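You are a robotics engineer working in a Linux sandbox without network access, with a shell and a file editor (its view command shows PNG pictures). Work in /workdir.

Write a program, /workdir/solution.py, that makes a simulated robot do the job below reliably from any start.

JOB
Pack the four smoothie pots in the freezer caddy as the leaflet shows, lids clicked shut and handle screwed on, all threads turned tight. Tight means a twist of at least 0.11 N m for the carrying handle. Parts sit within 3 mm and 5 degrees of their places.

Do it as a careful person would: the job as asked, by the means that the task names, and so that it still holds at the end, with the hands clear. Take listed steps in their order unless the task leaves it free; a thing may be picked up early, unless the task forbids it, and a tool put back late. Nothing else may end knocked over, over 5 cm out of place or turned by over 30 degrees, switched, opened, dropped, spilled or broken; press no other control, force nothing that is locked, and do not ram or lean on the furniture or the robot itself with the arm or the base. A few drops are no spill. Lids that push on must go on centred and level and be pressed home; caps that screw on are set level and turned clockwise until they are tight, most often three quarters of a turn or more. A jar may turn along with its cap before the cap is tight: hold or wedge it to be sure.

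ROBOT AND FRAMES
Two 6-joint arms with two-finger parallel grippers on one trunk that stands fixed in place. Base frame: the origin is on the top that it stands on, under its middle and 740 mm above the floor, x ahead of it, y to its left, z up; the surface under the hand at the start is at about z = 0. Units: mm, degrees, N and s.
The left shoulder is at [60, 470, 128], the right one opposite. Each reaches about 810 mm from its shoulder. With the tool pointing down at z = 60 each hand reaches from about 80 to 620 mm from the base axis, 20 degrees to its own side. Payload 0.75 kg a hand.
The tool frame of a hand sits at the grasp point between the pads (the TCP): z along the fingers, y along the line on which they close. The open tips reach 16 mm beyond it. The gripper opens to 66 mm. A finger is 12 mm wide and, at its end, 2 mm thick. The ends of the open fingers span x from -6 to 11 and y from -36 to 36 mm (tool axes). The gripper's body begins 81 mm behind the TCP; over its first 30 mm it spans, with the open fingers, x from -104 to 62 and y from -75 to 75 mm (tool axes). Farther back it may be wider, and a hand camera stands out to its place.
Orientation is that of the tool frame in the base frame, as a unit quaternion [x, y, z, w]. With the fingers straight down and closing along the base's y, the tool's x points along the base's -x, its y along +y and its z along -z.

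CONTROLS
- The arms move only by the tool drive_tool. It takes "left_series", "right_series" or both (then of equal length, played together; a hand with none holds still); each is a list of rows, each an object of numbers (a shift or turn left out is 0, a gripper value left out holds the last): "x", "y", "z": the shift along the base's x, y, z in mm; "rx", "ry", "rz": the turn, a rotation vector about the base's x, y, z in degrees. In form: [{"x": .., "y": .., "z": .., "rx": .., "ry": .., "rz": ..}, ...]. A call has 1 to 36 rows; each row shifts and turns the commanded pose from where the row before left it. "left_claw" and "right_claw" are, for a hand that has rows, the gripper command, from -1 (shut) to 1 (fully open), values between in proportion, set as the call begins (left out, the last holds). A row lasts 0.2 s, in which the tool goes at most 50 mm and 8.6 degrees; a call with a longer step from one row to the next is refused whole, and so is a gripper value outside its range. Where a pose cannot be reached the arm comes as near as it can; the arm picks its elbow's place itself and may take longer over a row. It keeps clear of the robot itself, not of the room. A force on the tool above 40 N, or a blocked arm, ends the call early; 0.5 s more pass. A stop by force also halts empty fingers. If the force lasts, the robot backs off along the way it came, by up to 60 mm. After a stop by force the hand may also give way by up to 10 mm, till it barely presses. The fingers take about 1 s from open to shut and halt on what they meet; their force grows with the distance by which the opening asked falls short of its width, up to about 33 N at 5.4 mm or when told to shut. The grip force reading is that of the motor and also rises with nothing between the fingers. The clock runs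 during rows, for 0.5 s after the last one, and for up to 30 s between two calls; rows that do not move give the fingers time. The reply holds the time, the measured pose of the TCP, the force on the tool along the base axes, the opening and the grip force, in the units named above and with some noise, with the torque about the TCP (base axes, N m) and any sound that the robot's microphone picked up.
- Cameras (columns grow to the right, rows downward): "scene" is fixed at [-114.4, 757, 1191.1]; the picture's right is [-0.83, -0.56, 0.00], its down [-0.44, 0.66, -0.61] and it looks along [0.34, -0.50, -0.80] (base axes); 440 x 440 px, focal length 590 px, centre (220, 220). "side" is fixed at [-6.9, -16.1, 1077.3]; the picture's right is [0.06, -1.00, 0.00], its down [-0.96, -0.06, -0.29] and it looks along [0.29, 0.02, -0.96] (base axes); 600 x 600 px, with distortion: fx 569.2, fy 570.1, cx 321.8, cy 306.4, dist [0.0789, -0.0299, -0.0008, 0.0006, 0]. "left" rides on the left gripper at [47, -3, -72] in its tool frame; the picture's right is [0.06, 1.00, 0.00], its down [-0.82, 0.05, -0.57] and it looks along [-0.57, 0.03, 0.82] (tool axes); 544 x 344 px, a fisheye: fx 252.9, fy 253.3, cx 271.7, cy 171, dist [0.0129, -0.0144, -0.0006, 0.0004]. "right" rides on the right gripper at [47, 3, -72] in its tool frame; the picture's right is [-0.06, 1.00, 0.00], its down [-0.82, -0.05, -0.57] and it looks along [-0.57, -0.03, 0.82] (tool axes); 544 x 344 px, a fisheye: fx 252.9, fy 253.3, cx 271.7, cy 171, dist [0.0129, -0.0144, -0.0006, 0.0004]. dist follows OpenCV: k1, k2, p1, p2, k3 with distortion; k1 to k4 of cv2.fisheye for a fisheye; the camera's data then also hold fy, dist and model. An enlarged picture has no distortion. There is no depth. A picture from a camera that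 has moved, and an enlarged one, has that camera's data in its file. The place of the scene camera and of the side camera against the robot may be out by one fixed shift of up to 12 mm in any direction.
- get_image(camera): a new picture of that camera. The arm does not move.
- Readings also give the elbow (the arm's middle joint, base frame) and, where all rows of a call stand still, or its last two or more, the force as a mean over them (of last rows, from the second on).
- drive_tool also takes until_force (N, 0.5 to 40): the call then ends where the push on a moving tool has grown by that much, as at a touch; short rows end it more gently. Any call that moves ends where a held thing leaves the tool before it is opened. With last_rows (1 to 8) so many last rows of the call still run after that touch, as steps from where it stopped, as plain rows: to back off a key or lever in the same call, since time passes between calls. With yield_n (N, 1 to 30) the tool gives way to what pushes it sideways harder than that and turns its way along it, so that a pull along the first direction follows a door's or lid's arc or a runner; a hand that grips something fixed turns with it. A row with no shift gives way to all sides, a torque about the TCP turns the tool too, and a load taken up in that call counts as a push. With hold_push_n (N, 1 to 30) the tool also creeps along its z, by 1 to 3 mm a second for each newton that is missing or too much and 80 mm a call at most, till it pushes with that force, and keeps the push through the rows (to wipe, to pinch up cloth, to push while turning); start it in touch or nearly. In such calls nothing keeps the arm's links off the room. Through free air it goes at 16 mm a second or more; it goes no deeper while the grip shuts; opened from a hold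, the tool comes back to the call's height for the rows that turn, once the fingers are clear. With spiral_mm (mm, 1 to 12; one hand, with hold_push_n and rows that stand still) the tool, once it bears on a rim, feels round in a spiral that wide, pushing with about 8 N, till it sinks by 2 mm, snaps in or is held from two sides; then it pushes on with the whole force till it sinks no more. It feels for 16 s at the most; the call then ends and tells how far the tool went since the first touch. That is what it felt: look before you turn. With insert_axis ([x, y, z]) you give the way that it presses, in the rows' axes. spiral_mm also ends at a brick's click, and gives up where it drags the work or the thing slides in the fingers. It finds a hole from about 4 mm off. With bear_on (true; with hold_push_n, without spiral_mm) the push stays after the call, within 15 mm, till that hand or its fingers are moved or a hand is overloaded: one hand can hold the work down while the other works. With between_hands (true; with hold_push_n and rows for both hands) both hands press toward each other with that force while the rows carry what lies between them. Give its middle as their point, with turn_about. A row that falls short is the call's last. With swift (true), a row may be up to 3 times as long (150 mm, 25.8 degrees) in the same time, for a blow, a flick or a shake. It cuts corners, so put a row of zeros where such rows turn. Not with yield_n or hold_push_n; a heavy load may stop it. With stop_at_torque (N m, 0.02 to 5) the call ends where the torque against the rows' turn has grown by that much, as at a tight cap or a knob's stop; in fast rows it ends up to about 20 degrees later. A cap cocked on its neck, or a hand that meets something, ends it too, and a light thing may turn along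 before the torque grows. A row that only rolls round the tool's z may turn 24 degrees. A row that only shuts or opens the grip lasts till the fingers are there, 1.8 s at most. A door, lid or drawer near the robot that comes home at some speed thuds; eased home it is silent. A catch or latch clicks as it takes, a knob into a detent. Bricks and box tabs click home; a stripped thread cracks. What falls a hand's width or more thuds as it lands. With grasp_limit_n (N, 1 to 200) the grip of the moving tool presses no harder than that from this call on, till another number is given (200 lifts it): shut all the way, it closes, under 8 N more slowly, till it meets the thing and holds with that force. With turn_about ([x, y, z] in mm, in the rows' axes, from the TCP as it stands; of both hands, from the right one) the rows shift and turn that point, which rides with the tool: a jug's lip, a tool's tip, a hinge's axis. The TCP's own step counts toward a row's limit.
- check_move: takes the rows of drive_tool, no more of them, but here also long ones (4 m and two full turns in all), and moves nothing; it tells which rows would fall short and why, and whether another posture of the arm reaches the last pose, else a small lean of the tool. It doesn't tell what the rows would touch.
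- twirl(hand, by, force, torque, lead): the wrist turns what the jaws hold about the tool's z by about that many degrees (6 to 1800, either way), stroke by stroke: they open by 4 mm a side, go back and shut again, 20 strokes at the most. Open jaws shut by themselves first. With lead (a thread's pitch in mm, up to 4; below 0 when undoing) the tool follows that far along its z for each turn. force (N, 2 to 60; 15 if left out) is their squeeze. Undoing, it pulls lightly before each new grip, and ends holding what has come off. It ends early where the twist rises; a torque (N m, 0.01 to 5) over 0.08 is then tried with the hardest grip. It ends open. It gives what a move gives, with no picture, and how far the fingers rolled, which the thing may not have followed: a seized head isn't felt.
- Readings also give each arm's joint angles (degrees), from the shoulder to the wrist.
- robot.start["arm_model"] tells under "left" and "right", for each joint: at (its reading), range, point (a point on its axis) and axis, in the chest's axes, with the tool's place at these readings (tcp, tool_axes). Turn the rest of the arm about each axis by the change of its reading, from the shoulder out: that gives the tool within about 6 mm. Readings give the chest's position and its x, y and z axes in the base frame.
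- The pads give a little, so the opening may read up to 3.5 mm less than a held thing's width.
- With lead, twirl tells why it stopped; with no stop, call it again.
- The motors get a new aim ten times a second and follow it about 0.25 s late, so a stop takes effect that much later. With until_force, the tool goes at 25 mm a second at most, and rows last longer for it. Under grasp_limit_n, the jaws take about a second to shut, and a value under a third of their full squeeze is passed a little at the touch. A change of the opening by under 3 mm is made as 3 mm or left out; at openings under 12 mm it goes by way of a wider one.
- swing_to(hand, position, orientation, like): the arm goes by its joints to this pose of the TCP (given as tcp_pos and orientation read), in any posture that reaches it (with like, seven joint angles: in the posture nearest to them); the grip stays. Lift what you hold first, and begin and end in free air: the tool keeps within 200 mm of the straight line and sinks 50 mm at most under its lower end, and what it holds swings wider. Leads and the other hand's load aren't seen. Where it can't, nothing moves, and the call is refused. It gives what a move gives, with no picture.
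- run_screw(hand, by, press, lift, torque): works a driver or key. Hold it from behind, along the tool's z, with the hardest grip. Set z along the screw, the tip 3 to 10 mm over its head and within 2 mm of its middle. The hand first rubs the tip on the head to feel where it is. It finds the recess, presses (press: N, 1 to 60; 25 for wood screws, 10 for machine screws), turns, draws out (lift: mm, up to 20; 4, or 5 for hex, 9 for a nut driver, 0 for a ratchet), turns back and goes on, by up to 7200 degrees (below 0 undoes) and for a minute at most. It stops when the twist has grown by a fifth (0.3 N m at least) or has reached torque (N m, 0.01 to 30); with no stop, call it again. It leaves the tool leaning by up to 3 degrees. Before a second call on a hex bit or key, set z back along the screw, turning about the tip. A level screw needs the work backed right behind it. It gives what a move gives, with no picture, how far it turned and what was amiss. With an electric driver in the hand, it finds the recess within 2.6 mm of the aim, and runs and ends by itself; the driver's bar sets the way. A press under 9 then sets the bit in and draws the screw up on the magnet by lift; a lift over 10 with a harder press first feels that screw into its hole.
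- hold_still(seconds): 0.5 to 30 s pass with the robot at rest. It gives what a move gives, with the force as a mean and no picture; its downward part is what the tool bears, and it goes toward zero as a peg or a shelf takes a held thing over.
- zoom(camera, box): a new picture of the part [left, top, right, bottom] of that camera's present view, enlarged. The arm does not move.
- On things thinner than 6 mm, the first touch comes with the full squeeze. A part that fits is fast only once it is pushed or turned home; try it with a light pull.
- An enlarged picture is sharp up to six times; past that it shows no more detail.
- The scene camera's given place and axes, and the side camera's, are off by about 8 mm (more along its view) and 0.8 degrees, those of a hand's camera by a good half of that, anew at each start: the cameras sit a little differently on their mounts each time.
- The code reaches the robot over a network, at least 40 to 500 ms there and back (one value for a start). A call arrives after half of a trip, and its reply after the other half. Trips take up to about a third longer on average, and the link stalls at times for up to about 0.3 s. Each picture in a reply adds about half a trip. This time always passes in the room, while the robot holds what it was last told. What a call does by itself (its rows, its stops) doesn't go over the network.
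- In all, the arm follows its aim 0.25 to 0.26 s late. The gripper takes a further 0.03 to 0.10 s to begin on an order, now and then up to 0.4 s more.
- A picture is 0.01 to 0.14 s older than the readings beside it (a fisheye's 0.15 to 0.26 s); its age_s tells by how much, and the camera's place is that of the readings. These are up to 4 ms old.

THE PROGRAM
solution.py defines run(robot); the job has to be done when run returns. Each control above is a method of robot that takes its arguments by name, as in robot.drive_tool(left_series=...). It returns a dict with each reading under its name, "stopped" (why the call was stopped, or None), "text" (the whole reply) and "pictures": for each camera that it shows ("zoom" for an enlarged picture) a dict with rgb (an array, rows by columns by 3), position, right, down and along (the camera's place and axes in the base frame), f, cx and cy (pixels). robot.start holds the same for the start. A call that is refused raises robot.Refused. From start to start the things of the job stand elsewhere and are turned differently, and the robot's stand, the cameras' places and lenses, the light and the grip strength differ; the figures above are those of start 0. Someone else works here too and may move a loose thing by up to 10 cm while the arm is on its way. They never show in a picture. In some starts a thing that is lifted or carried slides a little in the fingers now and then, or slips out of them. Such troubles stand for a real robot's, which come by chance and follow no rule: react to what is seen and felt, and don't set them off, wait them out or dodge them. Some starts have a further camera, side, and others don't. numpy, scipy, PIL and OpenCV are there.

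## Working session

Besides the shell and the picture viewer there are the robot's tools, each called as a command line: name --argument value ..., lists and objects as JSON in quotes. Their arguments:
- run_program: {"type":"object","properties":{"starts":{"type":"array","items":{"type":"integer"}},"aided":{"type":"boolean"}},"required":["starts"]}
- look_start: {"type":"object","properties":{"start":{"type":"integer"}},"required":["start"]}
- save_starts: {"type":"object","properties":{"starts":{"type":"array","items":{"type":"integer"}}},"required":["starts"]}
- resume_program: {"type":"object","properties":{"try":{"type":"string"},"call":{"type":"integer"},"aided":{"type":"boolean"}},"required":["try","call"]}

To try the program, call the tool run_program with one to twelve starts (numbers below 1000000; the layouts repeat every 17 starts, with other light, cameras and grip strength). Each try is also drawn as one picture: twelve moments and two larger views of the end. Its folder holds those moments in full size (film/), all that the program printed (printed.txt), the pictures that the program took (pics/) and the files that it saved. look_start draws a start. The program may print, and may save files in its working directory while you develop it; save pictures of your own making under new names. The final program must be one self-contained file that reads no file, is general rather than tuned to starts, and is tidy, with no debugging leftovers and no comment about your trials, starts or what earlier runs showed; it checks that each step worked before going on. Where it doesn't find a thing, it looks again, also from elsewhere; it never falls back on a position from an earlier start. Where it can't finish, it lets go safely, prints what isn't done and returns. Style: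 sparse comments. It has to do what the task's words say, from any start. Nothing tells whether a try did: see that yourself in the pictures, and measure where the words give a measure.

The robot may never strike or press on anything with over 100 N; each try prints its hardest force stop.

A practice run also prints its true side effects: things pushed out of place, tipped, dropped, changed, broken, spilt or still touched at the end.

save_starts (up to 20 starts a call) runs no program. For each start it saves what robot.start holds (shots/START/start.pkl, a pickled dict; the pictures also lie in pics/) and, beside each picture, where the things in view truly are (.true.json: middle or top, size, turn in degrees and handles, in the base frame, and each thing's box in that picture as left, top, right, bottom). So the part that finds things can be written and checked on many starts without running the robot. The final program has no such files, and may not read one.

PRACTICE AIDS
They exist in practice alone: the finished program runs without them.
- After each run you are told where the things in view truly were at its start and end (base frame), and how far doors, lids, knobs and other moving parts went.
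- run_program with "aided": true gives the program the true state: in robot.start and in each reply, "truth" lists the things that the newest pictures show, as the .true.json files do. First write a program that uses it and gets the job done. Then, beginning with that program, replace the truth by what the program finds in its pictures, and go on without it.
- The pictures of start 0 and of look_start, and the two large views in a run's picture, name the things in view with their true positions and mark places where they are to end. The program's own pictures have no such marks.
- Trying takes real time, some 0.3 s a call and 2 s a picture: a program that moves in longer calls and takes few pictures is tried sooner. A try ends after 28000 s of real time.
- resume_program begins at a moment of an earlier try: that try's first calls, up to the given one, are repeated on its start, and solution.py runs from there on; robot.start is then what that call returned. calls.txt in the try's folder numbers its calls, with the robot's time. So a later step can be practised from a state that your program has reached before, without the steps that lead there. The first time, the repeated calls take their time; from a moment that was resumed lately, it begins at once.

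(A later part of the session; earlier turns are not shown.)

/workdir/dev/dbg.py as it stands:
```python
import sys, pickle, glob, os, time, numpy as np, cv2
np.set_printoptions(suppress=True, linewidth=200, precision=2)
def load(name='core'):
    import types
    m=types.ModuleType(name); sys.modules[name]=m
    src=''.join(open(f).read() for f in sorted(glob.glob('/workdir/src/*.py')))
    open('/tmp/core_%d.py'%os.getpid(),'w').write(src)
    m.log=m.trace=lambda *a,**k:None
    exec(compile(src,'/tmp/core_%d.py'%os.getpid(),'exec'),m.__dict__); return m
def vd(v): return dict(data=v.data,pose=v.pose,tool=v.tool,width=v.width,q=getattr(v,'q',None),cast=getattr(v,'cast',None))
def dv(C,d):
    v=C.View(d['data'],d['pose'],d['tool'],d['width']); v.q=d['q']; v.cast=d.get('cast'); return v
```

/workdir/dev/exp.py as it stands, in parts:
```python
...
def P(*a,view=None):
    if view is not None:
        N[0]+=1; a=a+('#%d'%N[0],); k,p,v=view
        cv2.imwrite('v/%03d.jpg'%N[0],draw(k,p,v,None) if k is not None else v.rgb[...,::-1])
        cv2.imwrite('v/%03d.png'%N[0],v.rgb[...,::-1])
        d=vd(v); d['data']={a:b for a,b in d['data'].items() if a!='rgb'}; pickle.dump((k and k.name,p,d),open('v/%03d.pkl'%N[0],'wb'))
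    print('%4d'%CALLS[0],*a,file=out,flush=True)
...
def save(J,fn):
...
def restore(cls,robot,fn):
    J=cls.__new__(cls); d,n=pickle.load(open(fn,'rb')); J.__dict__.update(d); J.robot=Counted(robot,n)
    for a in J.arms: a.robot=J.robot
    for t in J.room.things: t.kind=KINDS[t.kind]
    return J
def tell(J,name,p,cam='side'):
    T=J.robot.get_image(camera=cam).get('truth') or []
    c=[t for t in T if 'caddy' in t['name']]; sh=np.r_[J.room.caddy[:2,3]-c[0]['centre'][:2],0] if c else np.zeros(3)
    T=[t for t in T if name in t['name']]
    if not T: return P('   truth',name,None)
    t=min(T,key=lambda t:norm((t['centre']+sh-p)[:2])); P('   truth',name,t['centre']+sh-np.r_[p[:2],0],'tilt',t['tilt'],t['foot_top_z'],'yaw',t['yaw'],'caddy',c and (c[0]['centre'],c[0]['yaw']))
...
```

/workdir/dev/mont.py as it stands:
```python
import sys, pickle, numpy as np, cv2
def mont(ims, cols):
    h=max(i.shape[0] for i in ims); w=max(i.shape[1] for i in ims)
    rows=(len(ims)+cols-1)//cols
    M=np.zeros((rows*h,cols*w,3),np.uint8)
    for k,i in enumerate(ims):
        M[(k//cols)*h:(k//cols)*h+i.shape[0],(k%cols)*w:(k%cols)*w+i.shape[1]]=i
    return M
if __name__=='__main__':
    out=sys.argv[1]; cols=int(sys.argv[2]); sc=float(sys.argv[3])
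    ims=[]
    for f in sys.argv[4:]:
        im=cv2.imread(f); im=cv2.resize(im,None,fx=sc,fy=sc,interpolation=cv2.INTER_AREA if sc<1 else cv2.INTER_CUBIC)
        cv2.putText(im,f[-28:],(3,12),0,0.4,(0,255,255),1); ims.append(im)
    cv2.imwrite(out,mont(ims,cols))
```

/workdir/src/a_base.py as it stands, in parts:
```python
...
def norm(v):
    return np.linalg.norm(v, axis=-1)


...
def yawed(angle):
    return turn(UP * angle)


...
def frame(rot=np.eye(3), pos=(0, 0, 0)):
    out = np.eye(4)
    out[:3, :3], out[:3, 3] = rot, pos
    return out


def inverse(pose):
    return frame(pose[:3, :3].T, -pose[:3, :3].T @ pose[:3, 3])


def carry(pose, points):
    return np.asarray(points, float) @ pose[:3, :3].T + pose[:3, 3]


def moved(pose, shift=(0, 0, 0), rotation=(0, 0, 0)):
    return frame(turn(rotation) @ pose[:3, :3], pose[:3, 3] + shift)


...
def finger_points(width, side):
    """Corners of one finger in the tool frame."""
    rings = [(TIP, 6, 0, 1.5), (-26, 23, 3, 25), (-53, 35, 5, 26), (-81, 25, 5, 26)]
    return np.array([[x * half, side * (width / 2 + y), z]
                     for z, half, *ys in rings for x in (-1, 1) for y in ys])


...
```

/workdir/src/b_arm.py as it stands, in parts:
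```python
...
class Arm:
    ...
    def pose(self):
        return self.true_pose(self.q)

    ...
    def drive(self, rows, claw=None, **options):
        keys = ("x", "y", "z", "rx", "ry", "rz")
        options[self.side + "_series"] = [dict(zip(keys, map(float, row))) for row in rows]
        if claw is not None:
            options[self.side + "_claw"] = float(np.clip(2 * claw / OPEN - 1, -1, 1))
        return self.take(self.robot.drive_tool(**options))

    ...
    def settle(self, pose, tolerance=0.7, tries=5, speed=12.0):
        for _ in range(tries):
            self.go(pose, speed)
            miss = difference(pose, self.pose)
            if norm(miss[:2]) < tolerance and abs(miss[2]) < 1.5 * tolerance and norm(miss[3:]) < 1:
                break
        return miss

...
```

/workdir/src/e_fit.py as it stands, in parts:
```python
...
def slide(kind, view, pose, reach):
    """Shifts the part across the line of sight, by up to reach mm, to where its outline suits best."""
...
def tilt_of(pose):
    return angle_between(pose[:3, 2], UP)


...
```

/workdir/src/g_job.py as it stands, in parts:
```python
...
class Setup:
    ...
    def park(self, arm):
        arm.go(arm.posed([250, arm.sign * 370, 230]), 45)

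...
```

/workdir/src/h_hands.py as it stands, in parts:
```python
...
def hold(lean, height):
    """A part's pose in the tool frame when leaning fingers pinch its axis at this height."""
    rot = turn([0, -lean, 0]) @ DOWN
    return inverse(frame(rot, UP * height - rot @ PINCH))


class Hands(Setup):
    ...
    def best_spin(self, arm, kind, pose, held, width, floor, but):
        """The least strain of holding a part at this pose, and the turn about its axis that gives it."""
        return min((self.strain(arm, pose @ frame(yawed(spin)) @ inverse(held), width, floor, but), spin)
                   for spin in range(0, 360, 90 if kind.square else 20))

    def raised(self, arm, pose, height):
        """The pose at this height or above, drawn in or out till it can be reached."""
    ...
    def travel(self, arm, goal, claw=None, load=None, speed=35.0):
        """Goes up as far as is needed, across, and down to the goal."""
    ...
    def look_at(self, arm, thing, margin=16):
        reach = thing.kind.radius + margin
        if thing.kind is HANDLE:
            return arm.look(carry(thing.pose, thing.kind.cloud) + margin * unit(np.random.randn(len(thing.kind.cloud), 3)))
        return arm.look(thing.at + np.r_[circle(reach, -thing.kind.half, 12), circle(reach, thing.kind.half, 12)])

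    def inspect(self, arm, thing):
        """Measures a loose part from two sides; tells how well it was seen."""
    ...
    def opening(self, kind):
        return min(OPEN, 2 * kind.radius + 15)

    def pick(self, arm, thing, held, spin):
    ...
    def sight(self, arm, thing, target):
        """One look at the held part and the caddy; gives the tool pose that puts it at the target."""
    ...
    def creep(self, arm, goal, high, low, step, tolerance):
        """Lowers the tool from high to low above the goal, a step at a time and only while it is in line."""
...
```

```bash
cd /workdir && cat dev/vis.py; ls runs runs/012_start1 | head -60; cat runs/012_start1/out.txt | tail -80; ls start0/pics; python3 -c "
import json;d=json.load(open('shots/1/pics/000_side.true.json'))
for t in (d if isinstance(d,list) else d.get('things',d)): print(t)
" 2>&1 | cut -c1-400 | head -30
```

```text
import sys; sys.path.insert(0,'/workdir/dev')
from dbg import *
from mont import mont
C=load(); globals().update({k:v for k,v in C.__dict__.items() if not k.startswith('__')})
KINDS={k.name:k for k in [POT,LID,HANDLE,*BLOCKS.values(),*FRUIT.values()]}
def draw(kind,pose,v,size=300,txt='',im=None):
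    im=v.rgb[...,::-1].copy() if im is None else im
    for p in outline(kind,pose,v)[1]: cv2.circle(im,(int((p[0]-.5)*16),int((p[1]-.5)*16)),22,(0,255,255) if kind.name not in('mango','banana') else (255,0,0),-1,cv2.LINE_AA,4)
    if size: im=cv2.resize(im,(size,size*im.shape[0]//im.shape[1]),interpolation=cv2.INTER_AREA); cv2.putText(im,txt,(2,12),0,.42,(0,255,255))
    return im
def datasets():
    for f in sorted(glob.glob('/workdir/runs/01[01]_start*/data.pkl')): yield f.split('_start')[1].split('/')[0],pickle.load(open(f,'rb'))
def truth_of(D,name,at):
    T=[t for t in D['truth'] if name in t['name'] and not(name=='pot' and 'lid' in t['name']) and norm((t['centre']+D['shift']-at)[:2])<20]
    return T[0] if T else None
runs:
002_start0
003_start0
004_start0
004_start5
005_start0
006_start0
007_start7
008_start1
008_start13
008_start15
008_start16
008_start2
008_start3
008_start4
008_start6
008_start9
009_start1
010_start13
010_start9
011_start15
011_start16
011_start19
011_start6
012_start1
013_start1

runs/012_start1:
calls.txt
film
film.png
out.txt
pics
printed.txt
solution.py
state0.pkl
state1.pkl
trace.txt
v
 146    creep -6.0 [-0.65  0.76 -0.74  0.27 -0.15 -0.24] [11.2, -19.7, -0.3]
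 147    creep -6.0 [-0.92  0.61 -1.21  0.01  0.28  0.08] [10.4, -16.5, -0.9]
 148    creep -6.0 [-0.05  0.43  0.9   0.26 -0.16 -0.03] [14.9, -24.0, -1.4]
 149   in hand 0.52 [ 0.13  0.03 -0.19 -0.03  0.12  0.03] #14
 149   caddy 139 [ 0.11 -0.01 -0.19  0.2  -0.02 -0.01]
 150    creep -12.0 [ 0.2  -0.11  3.12  0.07 -0.18  0.13] [-3.1, 5.7, 1.4]
 151    creep -18.0 [ 0.18 -0.16 -0.23  0.02 -0.28  0.07] [1.8, -4.0, 6.3]
 152    creep -24.0 [-0.01 -0.58 -1.94 -0.15  0.21 -0.06] [0.0, 2.4, 6.7]
 153   in hand 0.49 [-0.31  0.04  0.31  0.04 -0.66 -0.01] #15
 153   caddy 121 [ 0.34 -0.01 -0.36 -0.05  0.02 -0.04]
 158 placed 0.43950224755837386 [47.15 44.33 44.35] #16
 160    truth freezer pot [ 0.42  1.03 45.  ] tilt 0 [14.0, 76.0] yaw -39.0 caddy ([358.0, -32.0, 24.0], -88.0)
 162   inspect pot 0.87 [253.31 214.96  39.07] tilt 0.1 #17
 164   inspect pot 0.69 [253.75 214.84  40.07] tilt 0.8 #18
 164 plan pot (np.float64(0.06263564983358358), 0, 300, 20)
 166   above 0.93 [ 0.2  -0.05 -1.01 -0.12  0.04 -0.14] #19
 171   gripped [ 0.38  0.4  -0.09  0.02 -0.23 -0.14] w 51.3 12.3
 175 q [61.56 35.4  60.03  2.19 81.23 -3.3 ]
 176   in hand 0.58 [ 0.02  0.13  0.21  0.23 -0.15  0.02] #20
 176   caddy 270 [-0.86 -0.85 -0.72  0.02  0.06 -0.  ]
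 177    creep 8.0 [ 0.17 -0.41 -0.11  0.14 -0.29  0.23] [2.5, -3.2, 5.2]
 178    creep 5.0 [-0.16 -0.16  0.43 -0.27  0.03 -0.25] [0.4, 0.7, 3.9]
 179   in hand 0.66 [-0.07  0.09  0.05 -0.14 -0.14  0.01] #21
 179   caddy 259 [ 0.37 -0.02 -0.8   0.03  0.04  0.02]
 180    creep 3.0 [0.2  0.89 0.71 0.23 0.09 0.3 ] [2.1, -5.9, 6.0]
 181    creep 3.0 [-0.17  0.04  0.16  0.   -0.04  0.12] [-11.5, 19.4, -4.7]
 182    creep 0.8 [-0.28  0.05 -1.95  0.   -0.04 -0.09] [1.4, -2.5, 5.7]
 183    creep -1.5 [ 0.16  0.49  1.55  0.2   0.08 -0.12] [4.3, -6.4, 5.6]
 184    creep -3.8 [-0.87  0.47 -1.44  0.03 -0.01 -0.12] [-10.0, 17.7, -3.7]
 185    creep -3.8 [-0.11  0.91 -0.63  0.04  0.09  0.02] [7.1, -12.6, -1.6]
 186    creep -3.8 [0.25 0.23 2.78 0.14 0.02 0.06] [11.4, -21.8, -0.6]
 187    creep -6.0 [-0.02 -0.93  0.14 -0.08 -0.07 -0.21] [-11.6, 19.8, -3.4]
 188    creep -6.0 [-0.13  0.26 -0.34  0.09  0.1  -0.02] [-3.8, 7.5, 1.3]
 189   in hand 0.74 [-0.1   0.02  0.07 -0.08 -0.1  -0.  ] #22
 189   caddy 248 [-0.03 -0.11 -0.8   0.02 -0.01  0.01]
 190    creep -12.0 [ 0.67  0.14 -1.15  0.17  0.19  0.17] [3.4, -4.4, 5.6]
 191    creep -18.0 [ 0.35 -0.17  0.89 -0.42 -0.01  0.18] [-4.8, 9.0, 2.2]
 192    creep -24.0 [ 0.31  0.11 -1.62  0.09  0.03 -0.33] [7.8, -15.2, 14.9]
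 193   in hand 0.67 [ 0.38 -0.06 -0.5   0.19  0.35  0.03] #23
 193   caddy 221 [-0.18  0.01 -0.65 -0.06 -0.02  0.01]
 198 placed 0.47954084420047227 [-50.42 -47.04  31.82] #24
 200    truth freezer pot [-0.17  0.28 45.  ] tilt 0 [14.0, 76.0] yaw 36.0 caddy ([358.0, -32.0, 24.0], -88.0)
 202   inspect pot 0.88 [341.09 132.    39.28] tilt 0.2 #25
 204   inspect pot 0.78 [341.45 131.86  39.58] tilt 0.8 #26
 204 plan pot (np.float64(0.9426082429639684), 16, 320, 20)
 206   above 0.87 [ 0.51  0.17 -0.57 -0.19 -0.06  0.42] #27
 211   gripped [ 0.16 -0.79  0.72 -0.23  0.23 -0.09] w 51.3 12.1
 215 q [65.24 41.32 51.61  2.31 67.79  0.6 ]
 216   in hand 0.63 [-0.47  0.24  0.36 -0.04 -0.3  -0.01] #28
 216   caddy 178 [ 0.03  0.28 -0.66  0.07 -0.04 -0.09]
 217    creep 8.0 [-1.4   1.33 -1.13  0.19  0.46  0.3 ] [12.9, -28.6, 2.3]
 218    creep 8.0 [-0.47  0.62 -1.26  0.13 -0.05  0.09] [10.0, -22.3, -1.0]
 219    creep 5.0 [-1.03  1.1  -3.6   0.58  0.11 -0.38] [12.7, -25.7, 0.9]
 220    creep 5.0 [-0.47  0.39  0.92  0.07  0.29  0.3 ] [-3.6, 10.0, 0.2]
 221   in hand 0.67 [ 0.08 -0.01  0.02  0.06  0.05  0.  ] #29
 221   caddy 162 [-0.46  0.09 -1.77  0.16  0.05  0.02]
 222    creep 3.0 [ 0.51  1.14  2.49 -0.11 -0.04  0.06] [2.1, -5.0, 4.0]
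 223    creep 3.0 [-0.46  0.99  0.4   0.21  0.03  0.02] [6.5, -15.4, -3.8]
 224    creep 3.0 [-0.85 -0.78 -2.43  0.02  0.28  0.05] [7.9, -16.4, -2.7]
 225    creep 3.0 [ 0.34  2.12 -2.69  0.67  0.44  0.13] [-9.1, 21.4, -2.7]
 226    creep 3.0 [ 1.62  1.41 -0.1   0.25 -0.08  0.09] [-11.8, 23.1, -4.1]
 227    creep 3.0 [-0.78  0.03 -0.3   0.05 -0.15 -0.08] [-11.5, 23.6, -3.9]
 228    creep 0.8 [ 0.86  0.23 -1.   -0.29  0.22 -0.07] [11.9, -24.0, -1.3]
 229    creep 0.8 [ 1.41  0.41 -2.08  0.17 -0.06 -0.03] [3.5, -9.6, -3.2]
 230    creep 0.8 [-0.62  1.55 -2.6   0.69  0.25  0.03] [-6.8, 14.9, 0.0]
 231    creep 0.8 [-0.86  1.24 -0.55  0.4   0.11 -0.35] [-5.4, 11.9, -0.5]
 232    creep 0.8 [-0.32 -0.89  3.86 -0.3  -0.17 -0.29] [-1.3, 1.0, 2.8]
 233    creep 0.8 [-0.39 -0.49 -2.54  0.1   0.1   0.01] [8.9, -17.5, -1.7]
 234    creep -1.5 [-0.29  0.68  1.55  0.18 -0.15  0.04] [-0.4, 2.3, 4.4]
 235    creep -3.8 [-0.43 -0.53  2.6  -0.14  0.09  0.05] [7.5, -17.6, -3.0]
 236   in hand 0.55 [-0.42  0.03  0.25 -0.09 -0.61 -0.01] #30
 236   caddy 149 [ 0.43 -0.31 -0.35  0.15  0.04 -0.04]
 237    creep -12.0 [-0.35 -0.83 -0.24  0.13 -0.08 -0.04] [-5.7, 11.4, 0.6]
 238    creep -18.0 [-0.44  0.37  2.04 -0.01 -0.16 -0.01] [3.0, -4.2, 6.4]
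 239    creep -24.0 [-0.4   0.56 -1.37  0.21  0.17  0.09] [12.7, -26.0, 0.4]
 240   in hand 0.49 [-0.51  0.09  0.31 -0.16 -0.98  0.05] #31
 240   caddy 120 [ 0.4  -0.3  -0.58  0.16  0.01 -0.02]
 245 placed 0.4980584187009436 [ 51.48 -41.94  36.82] #32
 247    truth freezer pot [ 0.13  1.74 45.  ] tilt 0 [14.0, 76.0] yaw -118.0 caddy ([358.0, -32.0, 24.0], -88.0)
 247 saved state1.pkl at call 247
000_left.json
000_left.png
000_right.json
000_right.png
000_scene.json
000_scene.png
000_side.json
000_side.png
{'name': 'freezer caddy', 'centre': [358.0, -32.0, 24.0], 'size': [190.0, 190.0, 48.0], 'yaw': -88.0, 'tilt': 0, 'foot_top_z': [0.0, 48.0], 'box': [284, 192, 423, 329]}
{'name': 'freezer pot', 'centre': [460.0, 249.0, 39.0], 'size': [53.0, 53.0, 62.0], 'yaw': 92.0, 'tilt': 0, 'foot_top_z': [8.0, 70.0], 'box': [204, 133, 235, 163]}
{'name': 'frozen spinach block', 'centre': [342.0, -249.0, 19.0], 'size': [41.0, 41.0, 22.0], 'yaw': -4.0, 'tilt': 0, 'foot_top_z': [8.0, 30.0], 'box': [460, 296, 486, 323]}
{'name': 'banana chunk', 'centre': [237.0, -264.0, 20.0], 'size': [28.0, 28.0, 24.0], 'yaw': -149.0, 'tilt': 0, 'foot_top_z': [8.0, 32.0], 'box': [454, 360, 473, 379]}
{'name': 'freezer pot', 'centre': [417.0, 172.0, 39.0], 'size': [53.0, 53.0, 62.0], 'yaw': -93.0, 'tilt': 0, 'foot_top_z': [8.0, 70.0], 'box': [238, 185, 270, 211]}
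{'name': 'frozen carrot block', 'centre': [408.0, -186.0, 19.0], 'size': [41.0, 41.0, 22.0], 'yaw': -58.0, 'tilt': 0, 'foot_top_z': [8.0, 30.0], 'box': [436, 249, 461, 276]}
{'name': 'mango cube', 'centre': [245.0, -214.0, 19.0], 'size': [22.0, 22.0, 22.0], 'yaw': -138.0, 'tilt': 0, 'foot_top_z': [8.0, 30.0], 'box': [427, 346, 445, 364]}
{'name': 'freezer pot', 'centre': [263.0, 214.0, 39.0], 'size': [53.0, 53.0, 62.0], 'yaw': 47.0, 'tilt': 0, 'foot_top_z': [8.0, 70.0], 'box': [180, 240, 216, 282]}
{'name': 'frozen raspberry block', 'centre': [267.0, -329.0, 19.0], 'size': [41.0, 41.0, 22.0], 'yaw': 127.0, 'tilt': 0, 'foot_top_z': [8.0, 30.0], 'box': [494, 352, 521, 379]}
{'name': 'hulled strawberry', 'centre': [350.0, -365.0, 22.0], 'size': [29.0, 28.0, 27.0], 'yaw': -90.0, 'tilt': 0, 'foot_top_z': [8.0, 35.0], 'box': [532, 318, 550, 336]}
{'name': 'freezer pot', 'centre': [350.0, 130.0, 39.0], 'size': [53.0, 53.0, 62.0], 'yaw': -90.0, 'tilt': 0, 'foot_top_z': [8.0, 70.0], 'box': [246, 209, 279, 252]}
{'name': 'frozen blueberry block', 'centre': [428.0, -291.0, 19.0], 'size': [41.0, 41.0, 22.0], 'yaw': -76.0, 'tilt': 0, 'foot_top_z': [8.0, 30.0], 'box': [498, 259, 525, 284]}
{'name': 'kiwi chunk', 'centre': [304.0, -393.0, 17.0], 'size': [32.0, 32.0, 18.0], 'yaw': -105.0, 'tilt': 0, 'foot_top_z': [8.0, 26.0], 'box': [539, 347, 562, 369]}
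{'name': 'pot lid', 'centre': [350.0, 310.0, 14.0], 'size': [59.0, 59.0, 12.0], 'yaw': -90.0, 'tilt': 0, 'foot_top_z': [8.0, 20.0]}
{'name': 'pot lid', 'centre': [207.0, 376.0, 10.0], 'size': [59.0, 59.0, 12.0], 'yaw': 52.0, 'tilt': 8, 'foot_top_z': [-1.0, 22.0], 'box': [83, 254, 119, 283]}
{'name': 'pot lid', 'centre': [140.0, 188.0, 6.0], 'size': [59.0, 59.0, 12.0], 'yaw': -111.0, 'tilt': 0, 'foot_top_z': [0.0, 12.0], 'box': [170, 320, 207, 356]}
```

View /workdir/start0/pics/000_side.png

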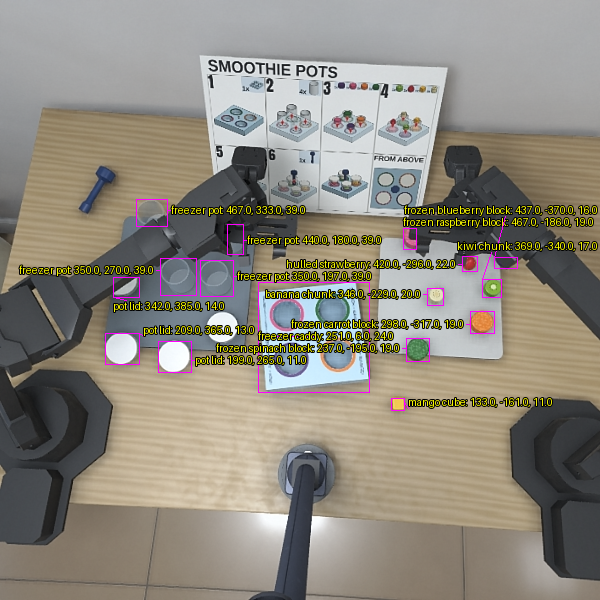

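```bash
cd /workdir && ls pics runs/002_start0 runs/002_start0/pics runs/003_start0/pics 2>/dev/null | head -80; ls /tmp/*.png | head -50
```

```text
pics:

runs/002_start0:
calls.txt
film
film.png
pics
printed.txt
solution.py

runs/002_start0/pics:
000_left.json
000_left.png
000_right.json
000_right.png
000_scene.json
000_scene.png
000_side.json
000_side.png
001_zoom.json
001_zoom.png
002_zoom.json
002_zoom.png
003_zoom.json
003_zoom.png
004_zoom.json
004_zoom.png
005_zoom.json
005_zoom.png
006_zoom.json
006_zoom.png
007_zoom.json
007_zoom.png

runs/003_start0/pics:
000_left.json
000_left.png
000_right.json
000_right.png
000_scene.json
000_scene.png
000_side.json
000_side.png
003_left.json
003_left.png
004_zoom.json
004_zoom.png
005_zoom.json
005_zoom.png
006_zoom.json
006_zoom.png
017_zoom.json
017_zoom.png
018_zoom.json
018_zoom.png
019_zoom.json
019_zoom.pngls: cannot access '/tmp/*.png': No such file or directory
```

```bash
cd /workdir && python3 dev/mont.py /tmp/m.png 4 0.6 runs/002_start0/pics/00[1-7]_zoom.png runs/003_start0/pics/0{04,05,06,17,18}_zoom.png
```

```text
(no output)
```

View /tmp/m.png

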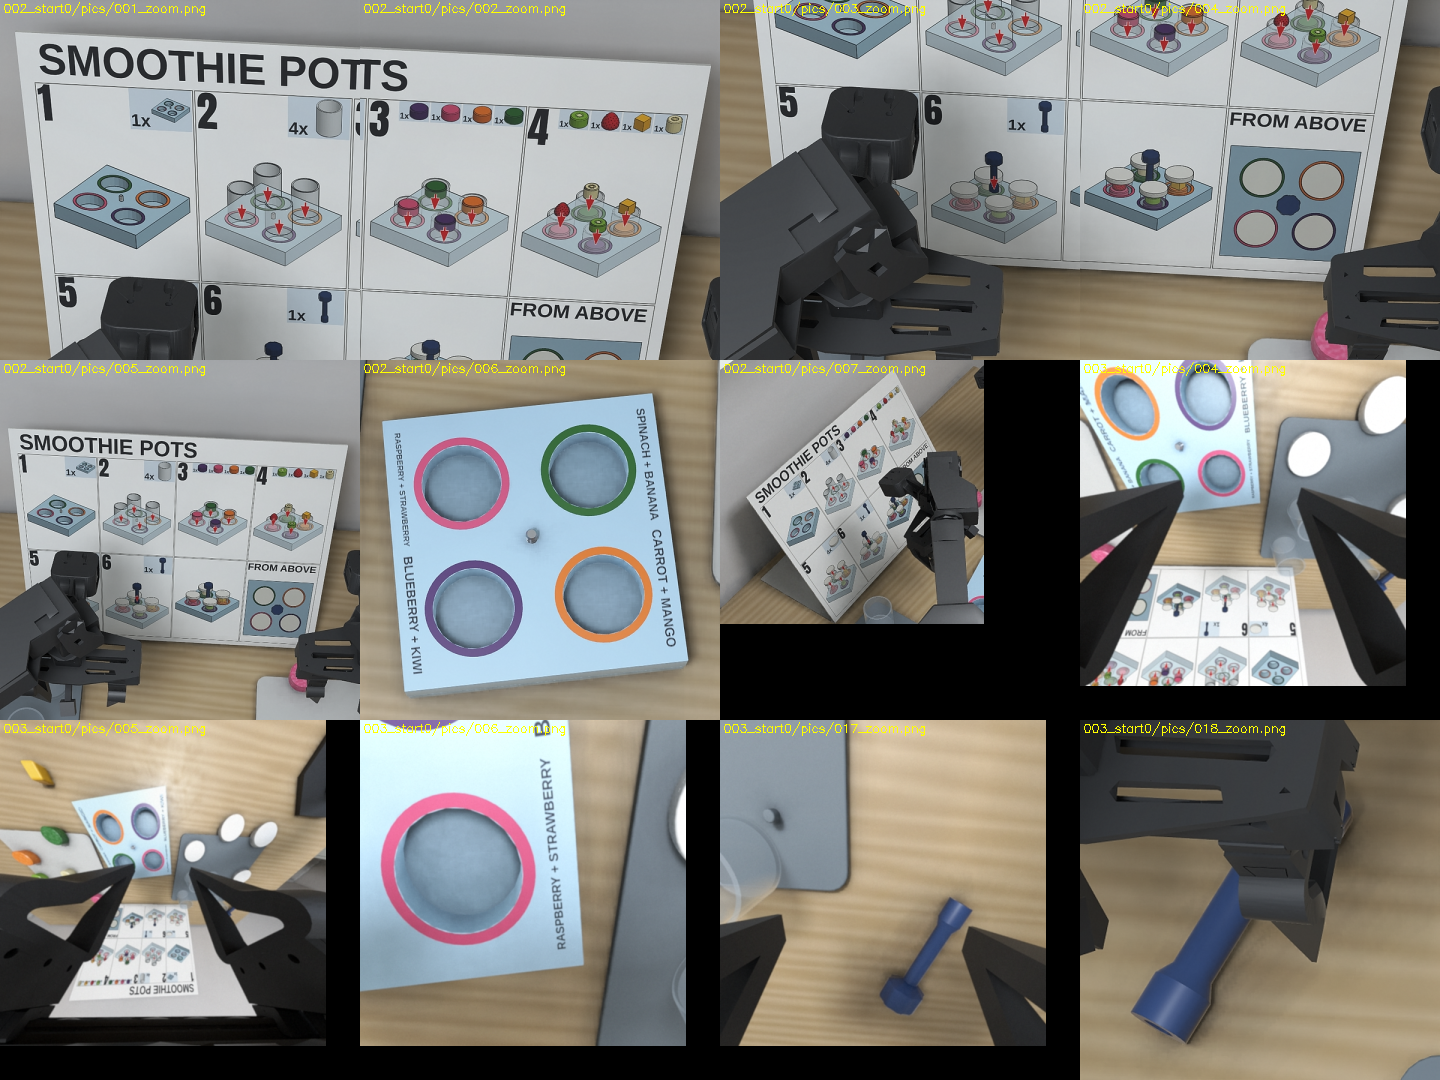

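```bash
cd /workdir && python3 -c "
import cv2,numpy as np
a=cv2.imread('runs/002_start0/pics/002_zoom.png'); print(a.shape)
b=cv2.resize(a[150:470,20:570],None,fx=2.4,fy=2.4,interpolation=cv2.INTER_CUBIC); cv2.imwrite('/tmp/m.png',b)"
```

```text
(600, 600, 3)
```

View /tmp/m.png

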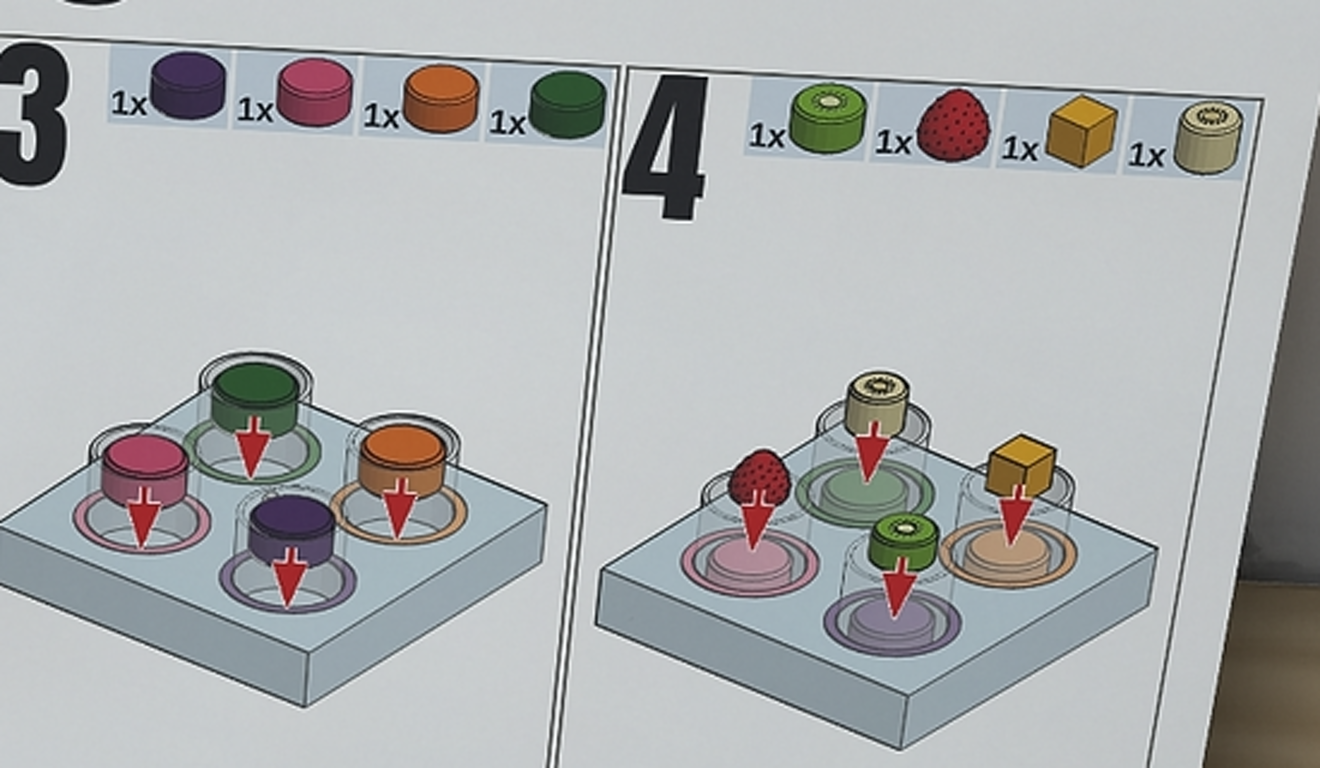

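```bash
cd /workdir && python3 - <<'E'
import sys; sys.path.insert(0,'dev')
from vis import *
S=pickle.load(open('shots/1/start.pkl','rb'))
class R: start=S
for s in ('left','right'):
    a=Arm(R,s); T=inverse(a.home)
    print(s, carry(T,a.points), T[:3,:3]@a.axes[5])
E
cat > solution.py <<'E'
import sys
sys.path.insert(0,'/workdir/dev')
from exp import *
RIM=76.
def plan(J,a,th,target,leans,height):
    k=th.kind; best=(np.inf,)
    for lean in leans:
        held=hold(lean,height); c1,s1=J.best_spin(a,k,th.pose,held,J.opening(k),carry(th.pose,k.cloud)[:,2].min(),[th])
        if c1==np.inf: continue
        c2,s2=J.best_spin(a,k,J.room.caddy@target,held,2*k.radius+6,0,[th,'caddy']+[t for t in J.room.things if t.well and norm((t.at-carry(J.room.caddy,target[:3,3]))[:2])<20])
        best=min(best,(c1+c2+abs(lean)/15,lean,s1,s2))
    P('plan',k.name,best); return best[1:]
def drop_height(th,width):
    c=np.r_[finger_points(width,-1),finger_points(width,1)].reshape(2,4,4,3)
    t=np.linspace(0,1,43)[:,None,None,None]
    f=carry(inverse(th.held),(c[:,0]*(1-t)+c[:,1]*t).reshape(-1,3))
    return RIM+1.5-f[norm(f[:,:2])>POT_INSIDE-1.5,2].min()
def run(robot):
    J=restore(Hands,robot,'/workdir/dev/state1.pkl'); a=J.right
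    for t in J.room.things:
        if t.well: t.pose=J.room.caddy@frame(pos=(*WELLS[t.well],45))
    J.park(J.left)
    for group in (BLOCKS,FRUIT):
      for well,k in group.items():
        th=[t for t in J.room.things if t.kind is k][0]
        J.inspect(a,th); target=frame(pos=(*WELLS[well],RIM+k.half))
        h=k.half-k.bite
        lean,s1,s2=plan(J,a,th,target,range(0,46,8),h); J.pick(a,th,hold(lean,h),s1)
        target=target@frame(yawed(s2)); J.travel(a,moved(J.room.caddy@target@inverse(th.held),UP*18),load=th); P('q',a.q)
        g=J.sight(a,th,target); J.creep(a,g,8,5,3,1.2); g=J.sight(a,th,target)
        low=drop_height(th,2*k.radius+3)-target[2,3]; P('low',low,'drop',target[2,3]+low-k.half-(16.5 if group is BLOCKS else 38.6))
        J.creep(a,g,1,low+2,5,1.2); g=J.sight(a,th,target); P('settle',a.settle(moved(g,UP*low),0.6,6,6))
        P('before',(inverse(J.room.caddy)@a.pose@th.held)[:3,3]-target[:3,3],tilt_of(a.pose@th.held))
        a.drive([STILL],claw=2*k.radius+3); a.drive([STILL]*2); P('w',a.width)
        th.held=None; th.well=well; th.pose=J.room.caddy@frame(target[:3,:3],(*WELLS[well],(16.5 if group is BLOCKS else 38.6)+k.half))
        a.go(moved(a.pose,UP*14),6); a.go(J.raised(a,a.pose,a.pose[2,3]+20),20,claw=OPEN,rest=4)
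        v=J.look_at(a,th); p,s=fit(k,[v],slide(k,v,th.pose,4)[0],(3,3,.5,1,1,10),first=th.pose); P('placed',s,(inverse(J.room.caddy)@p)[:3,3],view=(k,p,v)); J.park(a); tell(J,k.name.split()[0],th.at)
      save(J,'state%d.pkl'%(2+(group is FRUIT)))
E
```

```text
left [[ 291.84  427.18  149.63]
 [ 292.22  427.82  101.64]
 [ 157.02  230.09  -88.55]
 [  52.28   76.69 -162.7 ]
 [  -0.14   -0.06 -199.73]
 [  -0.06   -0.05  -95.01]] [-0.  0. -1.]
right [[ 278.06 -223.23  197.07]
 [ 278.4  -223.62  149.07]
 [ 230.38 -185.56 -150.59]
 [  76.77  -61.89 -183.37]
 [  -0.08    0.   -199.71]
 [  -0.03    0.04  -95.01]] [0. 0. 1.]
```

resume_program --try "012_start1" --call 247 --aided true

```text
start 1: the program ran to its end; ended at 782 s after 307 calls; force stops 0; side effects: none; picture: runs/014_start1/film.png
truly, at the start (base frame, mm): freezer caddy middle [358.0, -32.0, 24.0], turned -88.0 degrees; freezer pot middle [460.0, 249.0, 39.0], turned 92.0 degrees; frozen spinach block middle [342.0, -249.0, 19.0], turned -4.0 degrees; banana chunk middle [237.0, -264.0, 20.0], turned -149.0 degrees; freezer pot middle [417.0, 172.0, 39.0], turned -93.0 degrees; frozen carrot block middle [408.0, -186.0, 19.0], turned -58.0 degrees; mango cube middle [245.0, -214.0, 19.0], turned -138.0 degrees; freezer pot middle [263.0, 214.0, 39.0], turned 47.0 degrees; frozen raspberry block middle [267.0, -329.0, 19.0], turned 127.0 degrees; hulled strawberry middle [350.0, -365.0, 22.0], turned -90.0 degrees; freezer pot middle [350.0, 130.0, 39.0], turned -90.0 degrees; frozen blueberry block middle [428.0, -291.0, 19.0], turned -76.0 degrees; kiwi chunk middle [304.0, -393.0, 17.0], turned -105.0 degrees; pot lid middle [350.0, 310.0, 14.0], turned -90.0 degrees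; pot lid middle [207.0, 376.0, 10.0], turned 52.0 degrees; pot lid middle [140.0, 188.0, 6.0], turned -111.0 degrees
truly, at the end (base frame, mm): freezer caddy middle [358.0, -32.0, 24.0], turned -88.0 degrees; freezer pot middle [400.0, 14.0, 45.0], turned 131.0 degrees; frozen spinach block middle [401.0, 13.0, 29.0], turned 7.0 degrees; banana chunk middle [401.0, 12.0, 52.0], turned -179.0 degrees; freezer pot middle [437.0, -32.0, 67.0], turned -90.0 degrees; frozen carrot block middle [436.0, -30.0, 51.0], turned -111.0 degrees; mango cube middle [408.0, -78.0, 25.0], turned -92.0 degrees; freezer pot middle [312.0, 11.0, 45.0], turned 36.0 degrees; frozen raspberry block middle [309.0, 12.0, 29.0], turned 162.0 degrees; hulled strawberry middle [311.0, 14.0, 54.0], turned -38.0 degrees; freezer pot middle [316.0, -77.0, 45.0], turned -118.0 degrees; frozen blueberry block middle [315.0, -77.0, 29.0], turned -61.0 degrees; kiwi chunk middle [315.0, -78.0, 49.0], turned -66.0 degrees; pot lid middle [350.0, 310.0, 14.0], turned -90.0 degrees; pot lid middle [207.0, 376.0, 10.0], turned 52.0 degrees; pot lid middle [140.0, 188.0, 6.0], turned -111.0 degrees
```

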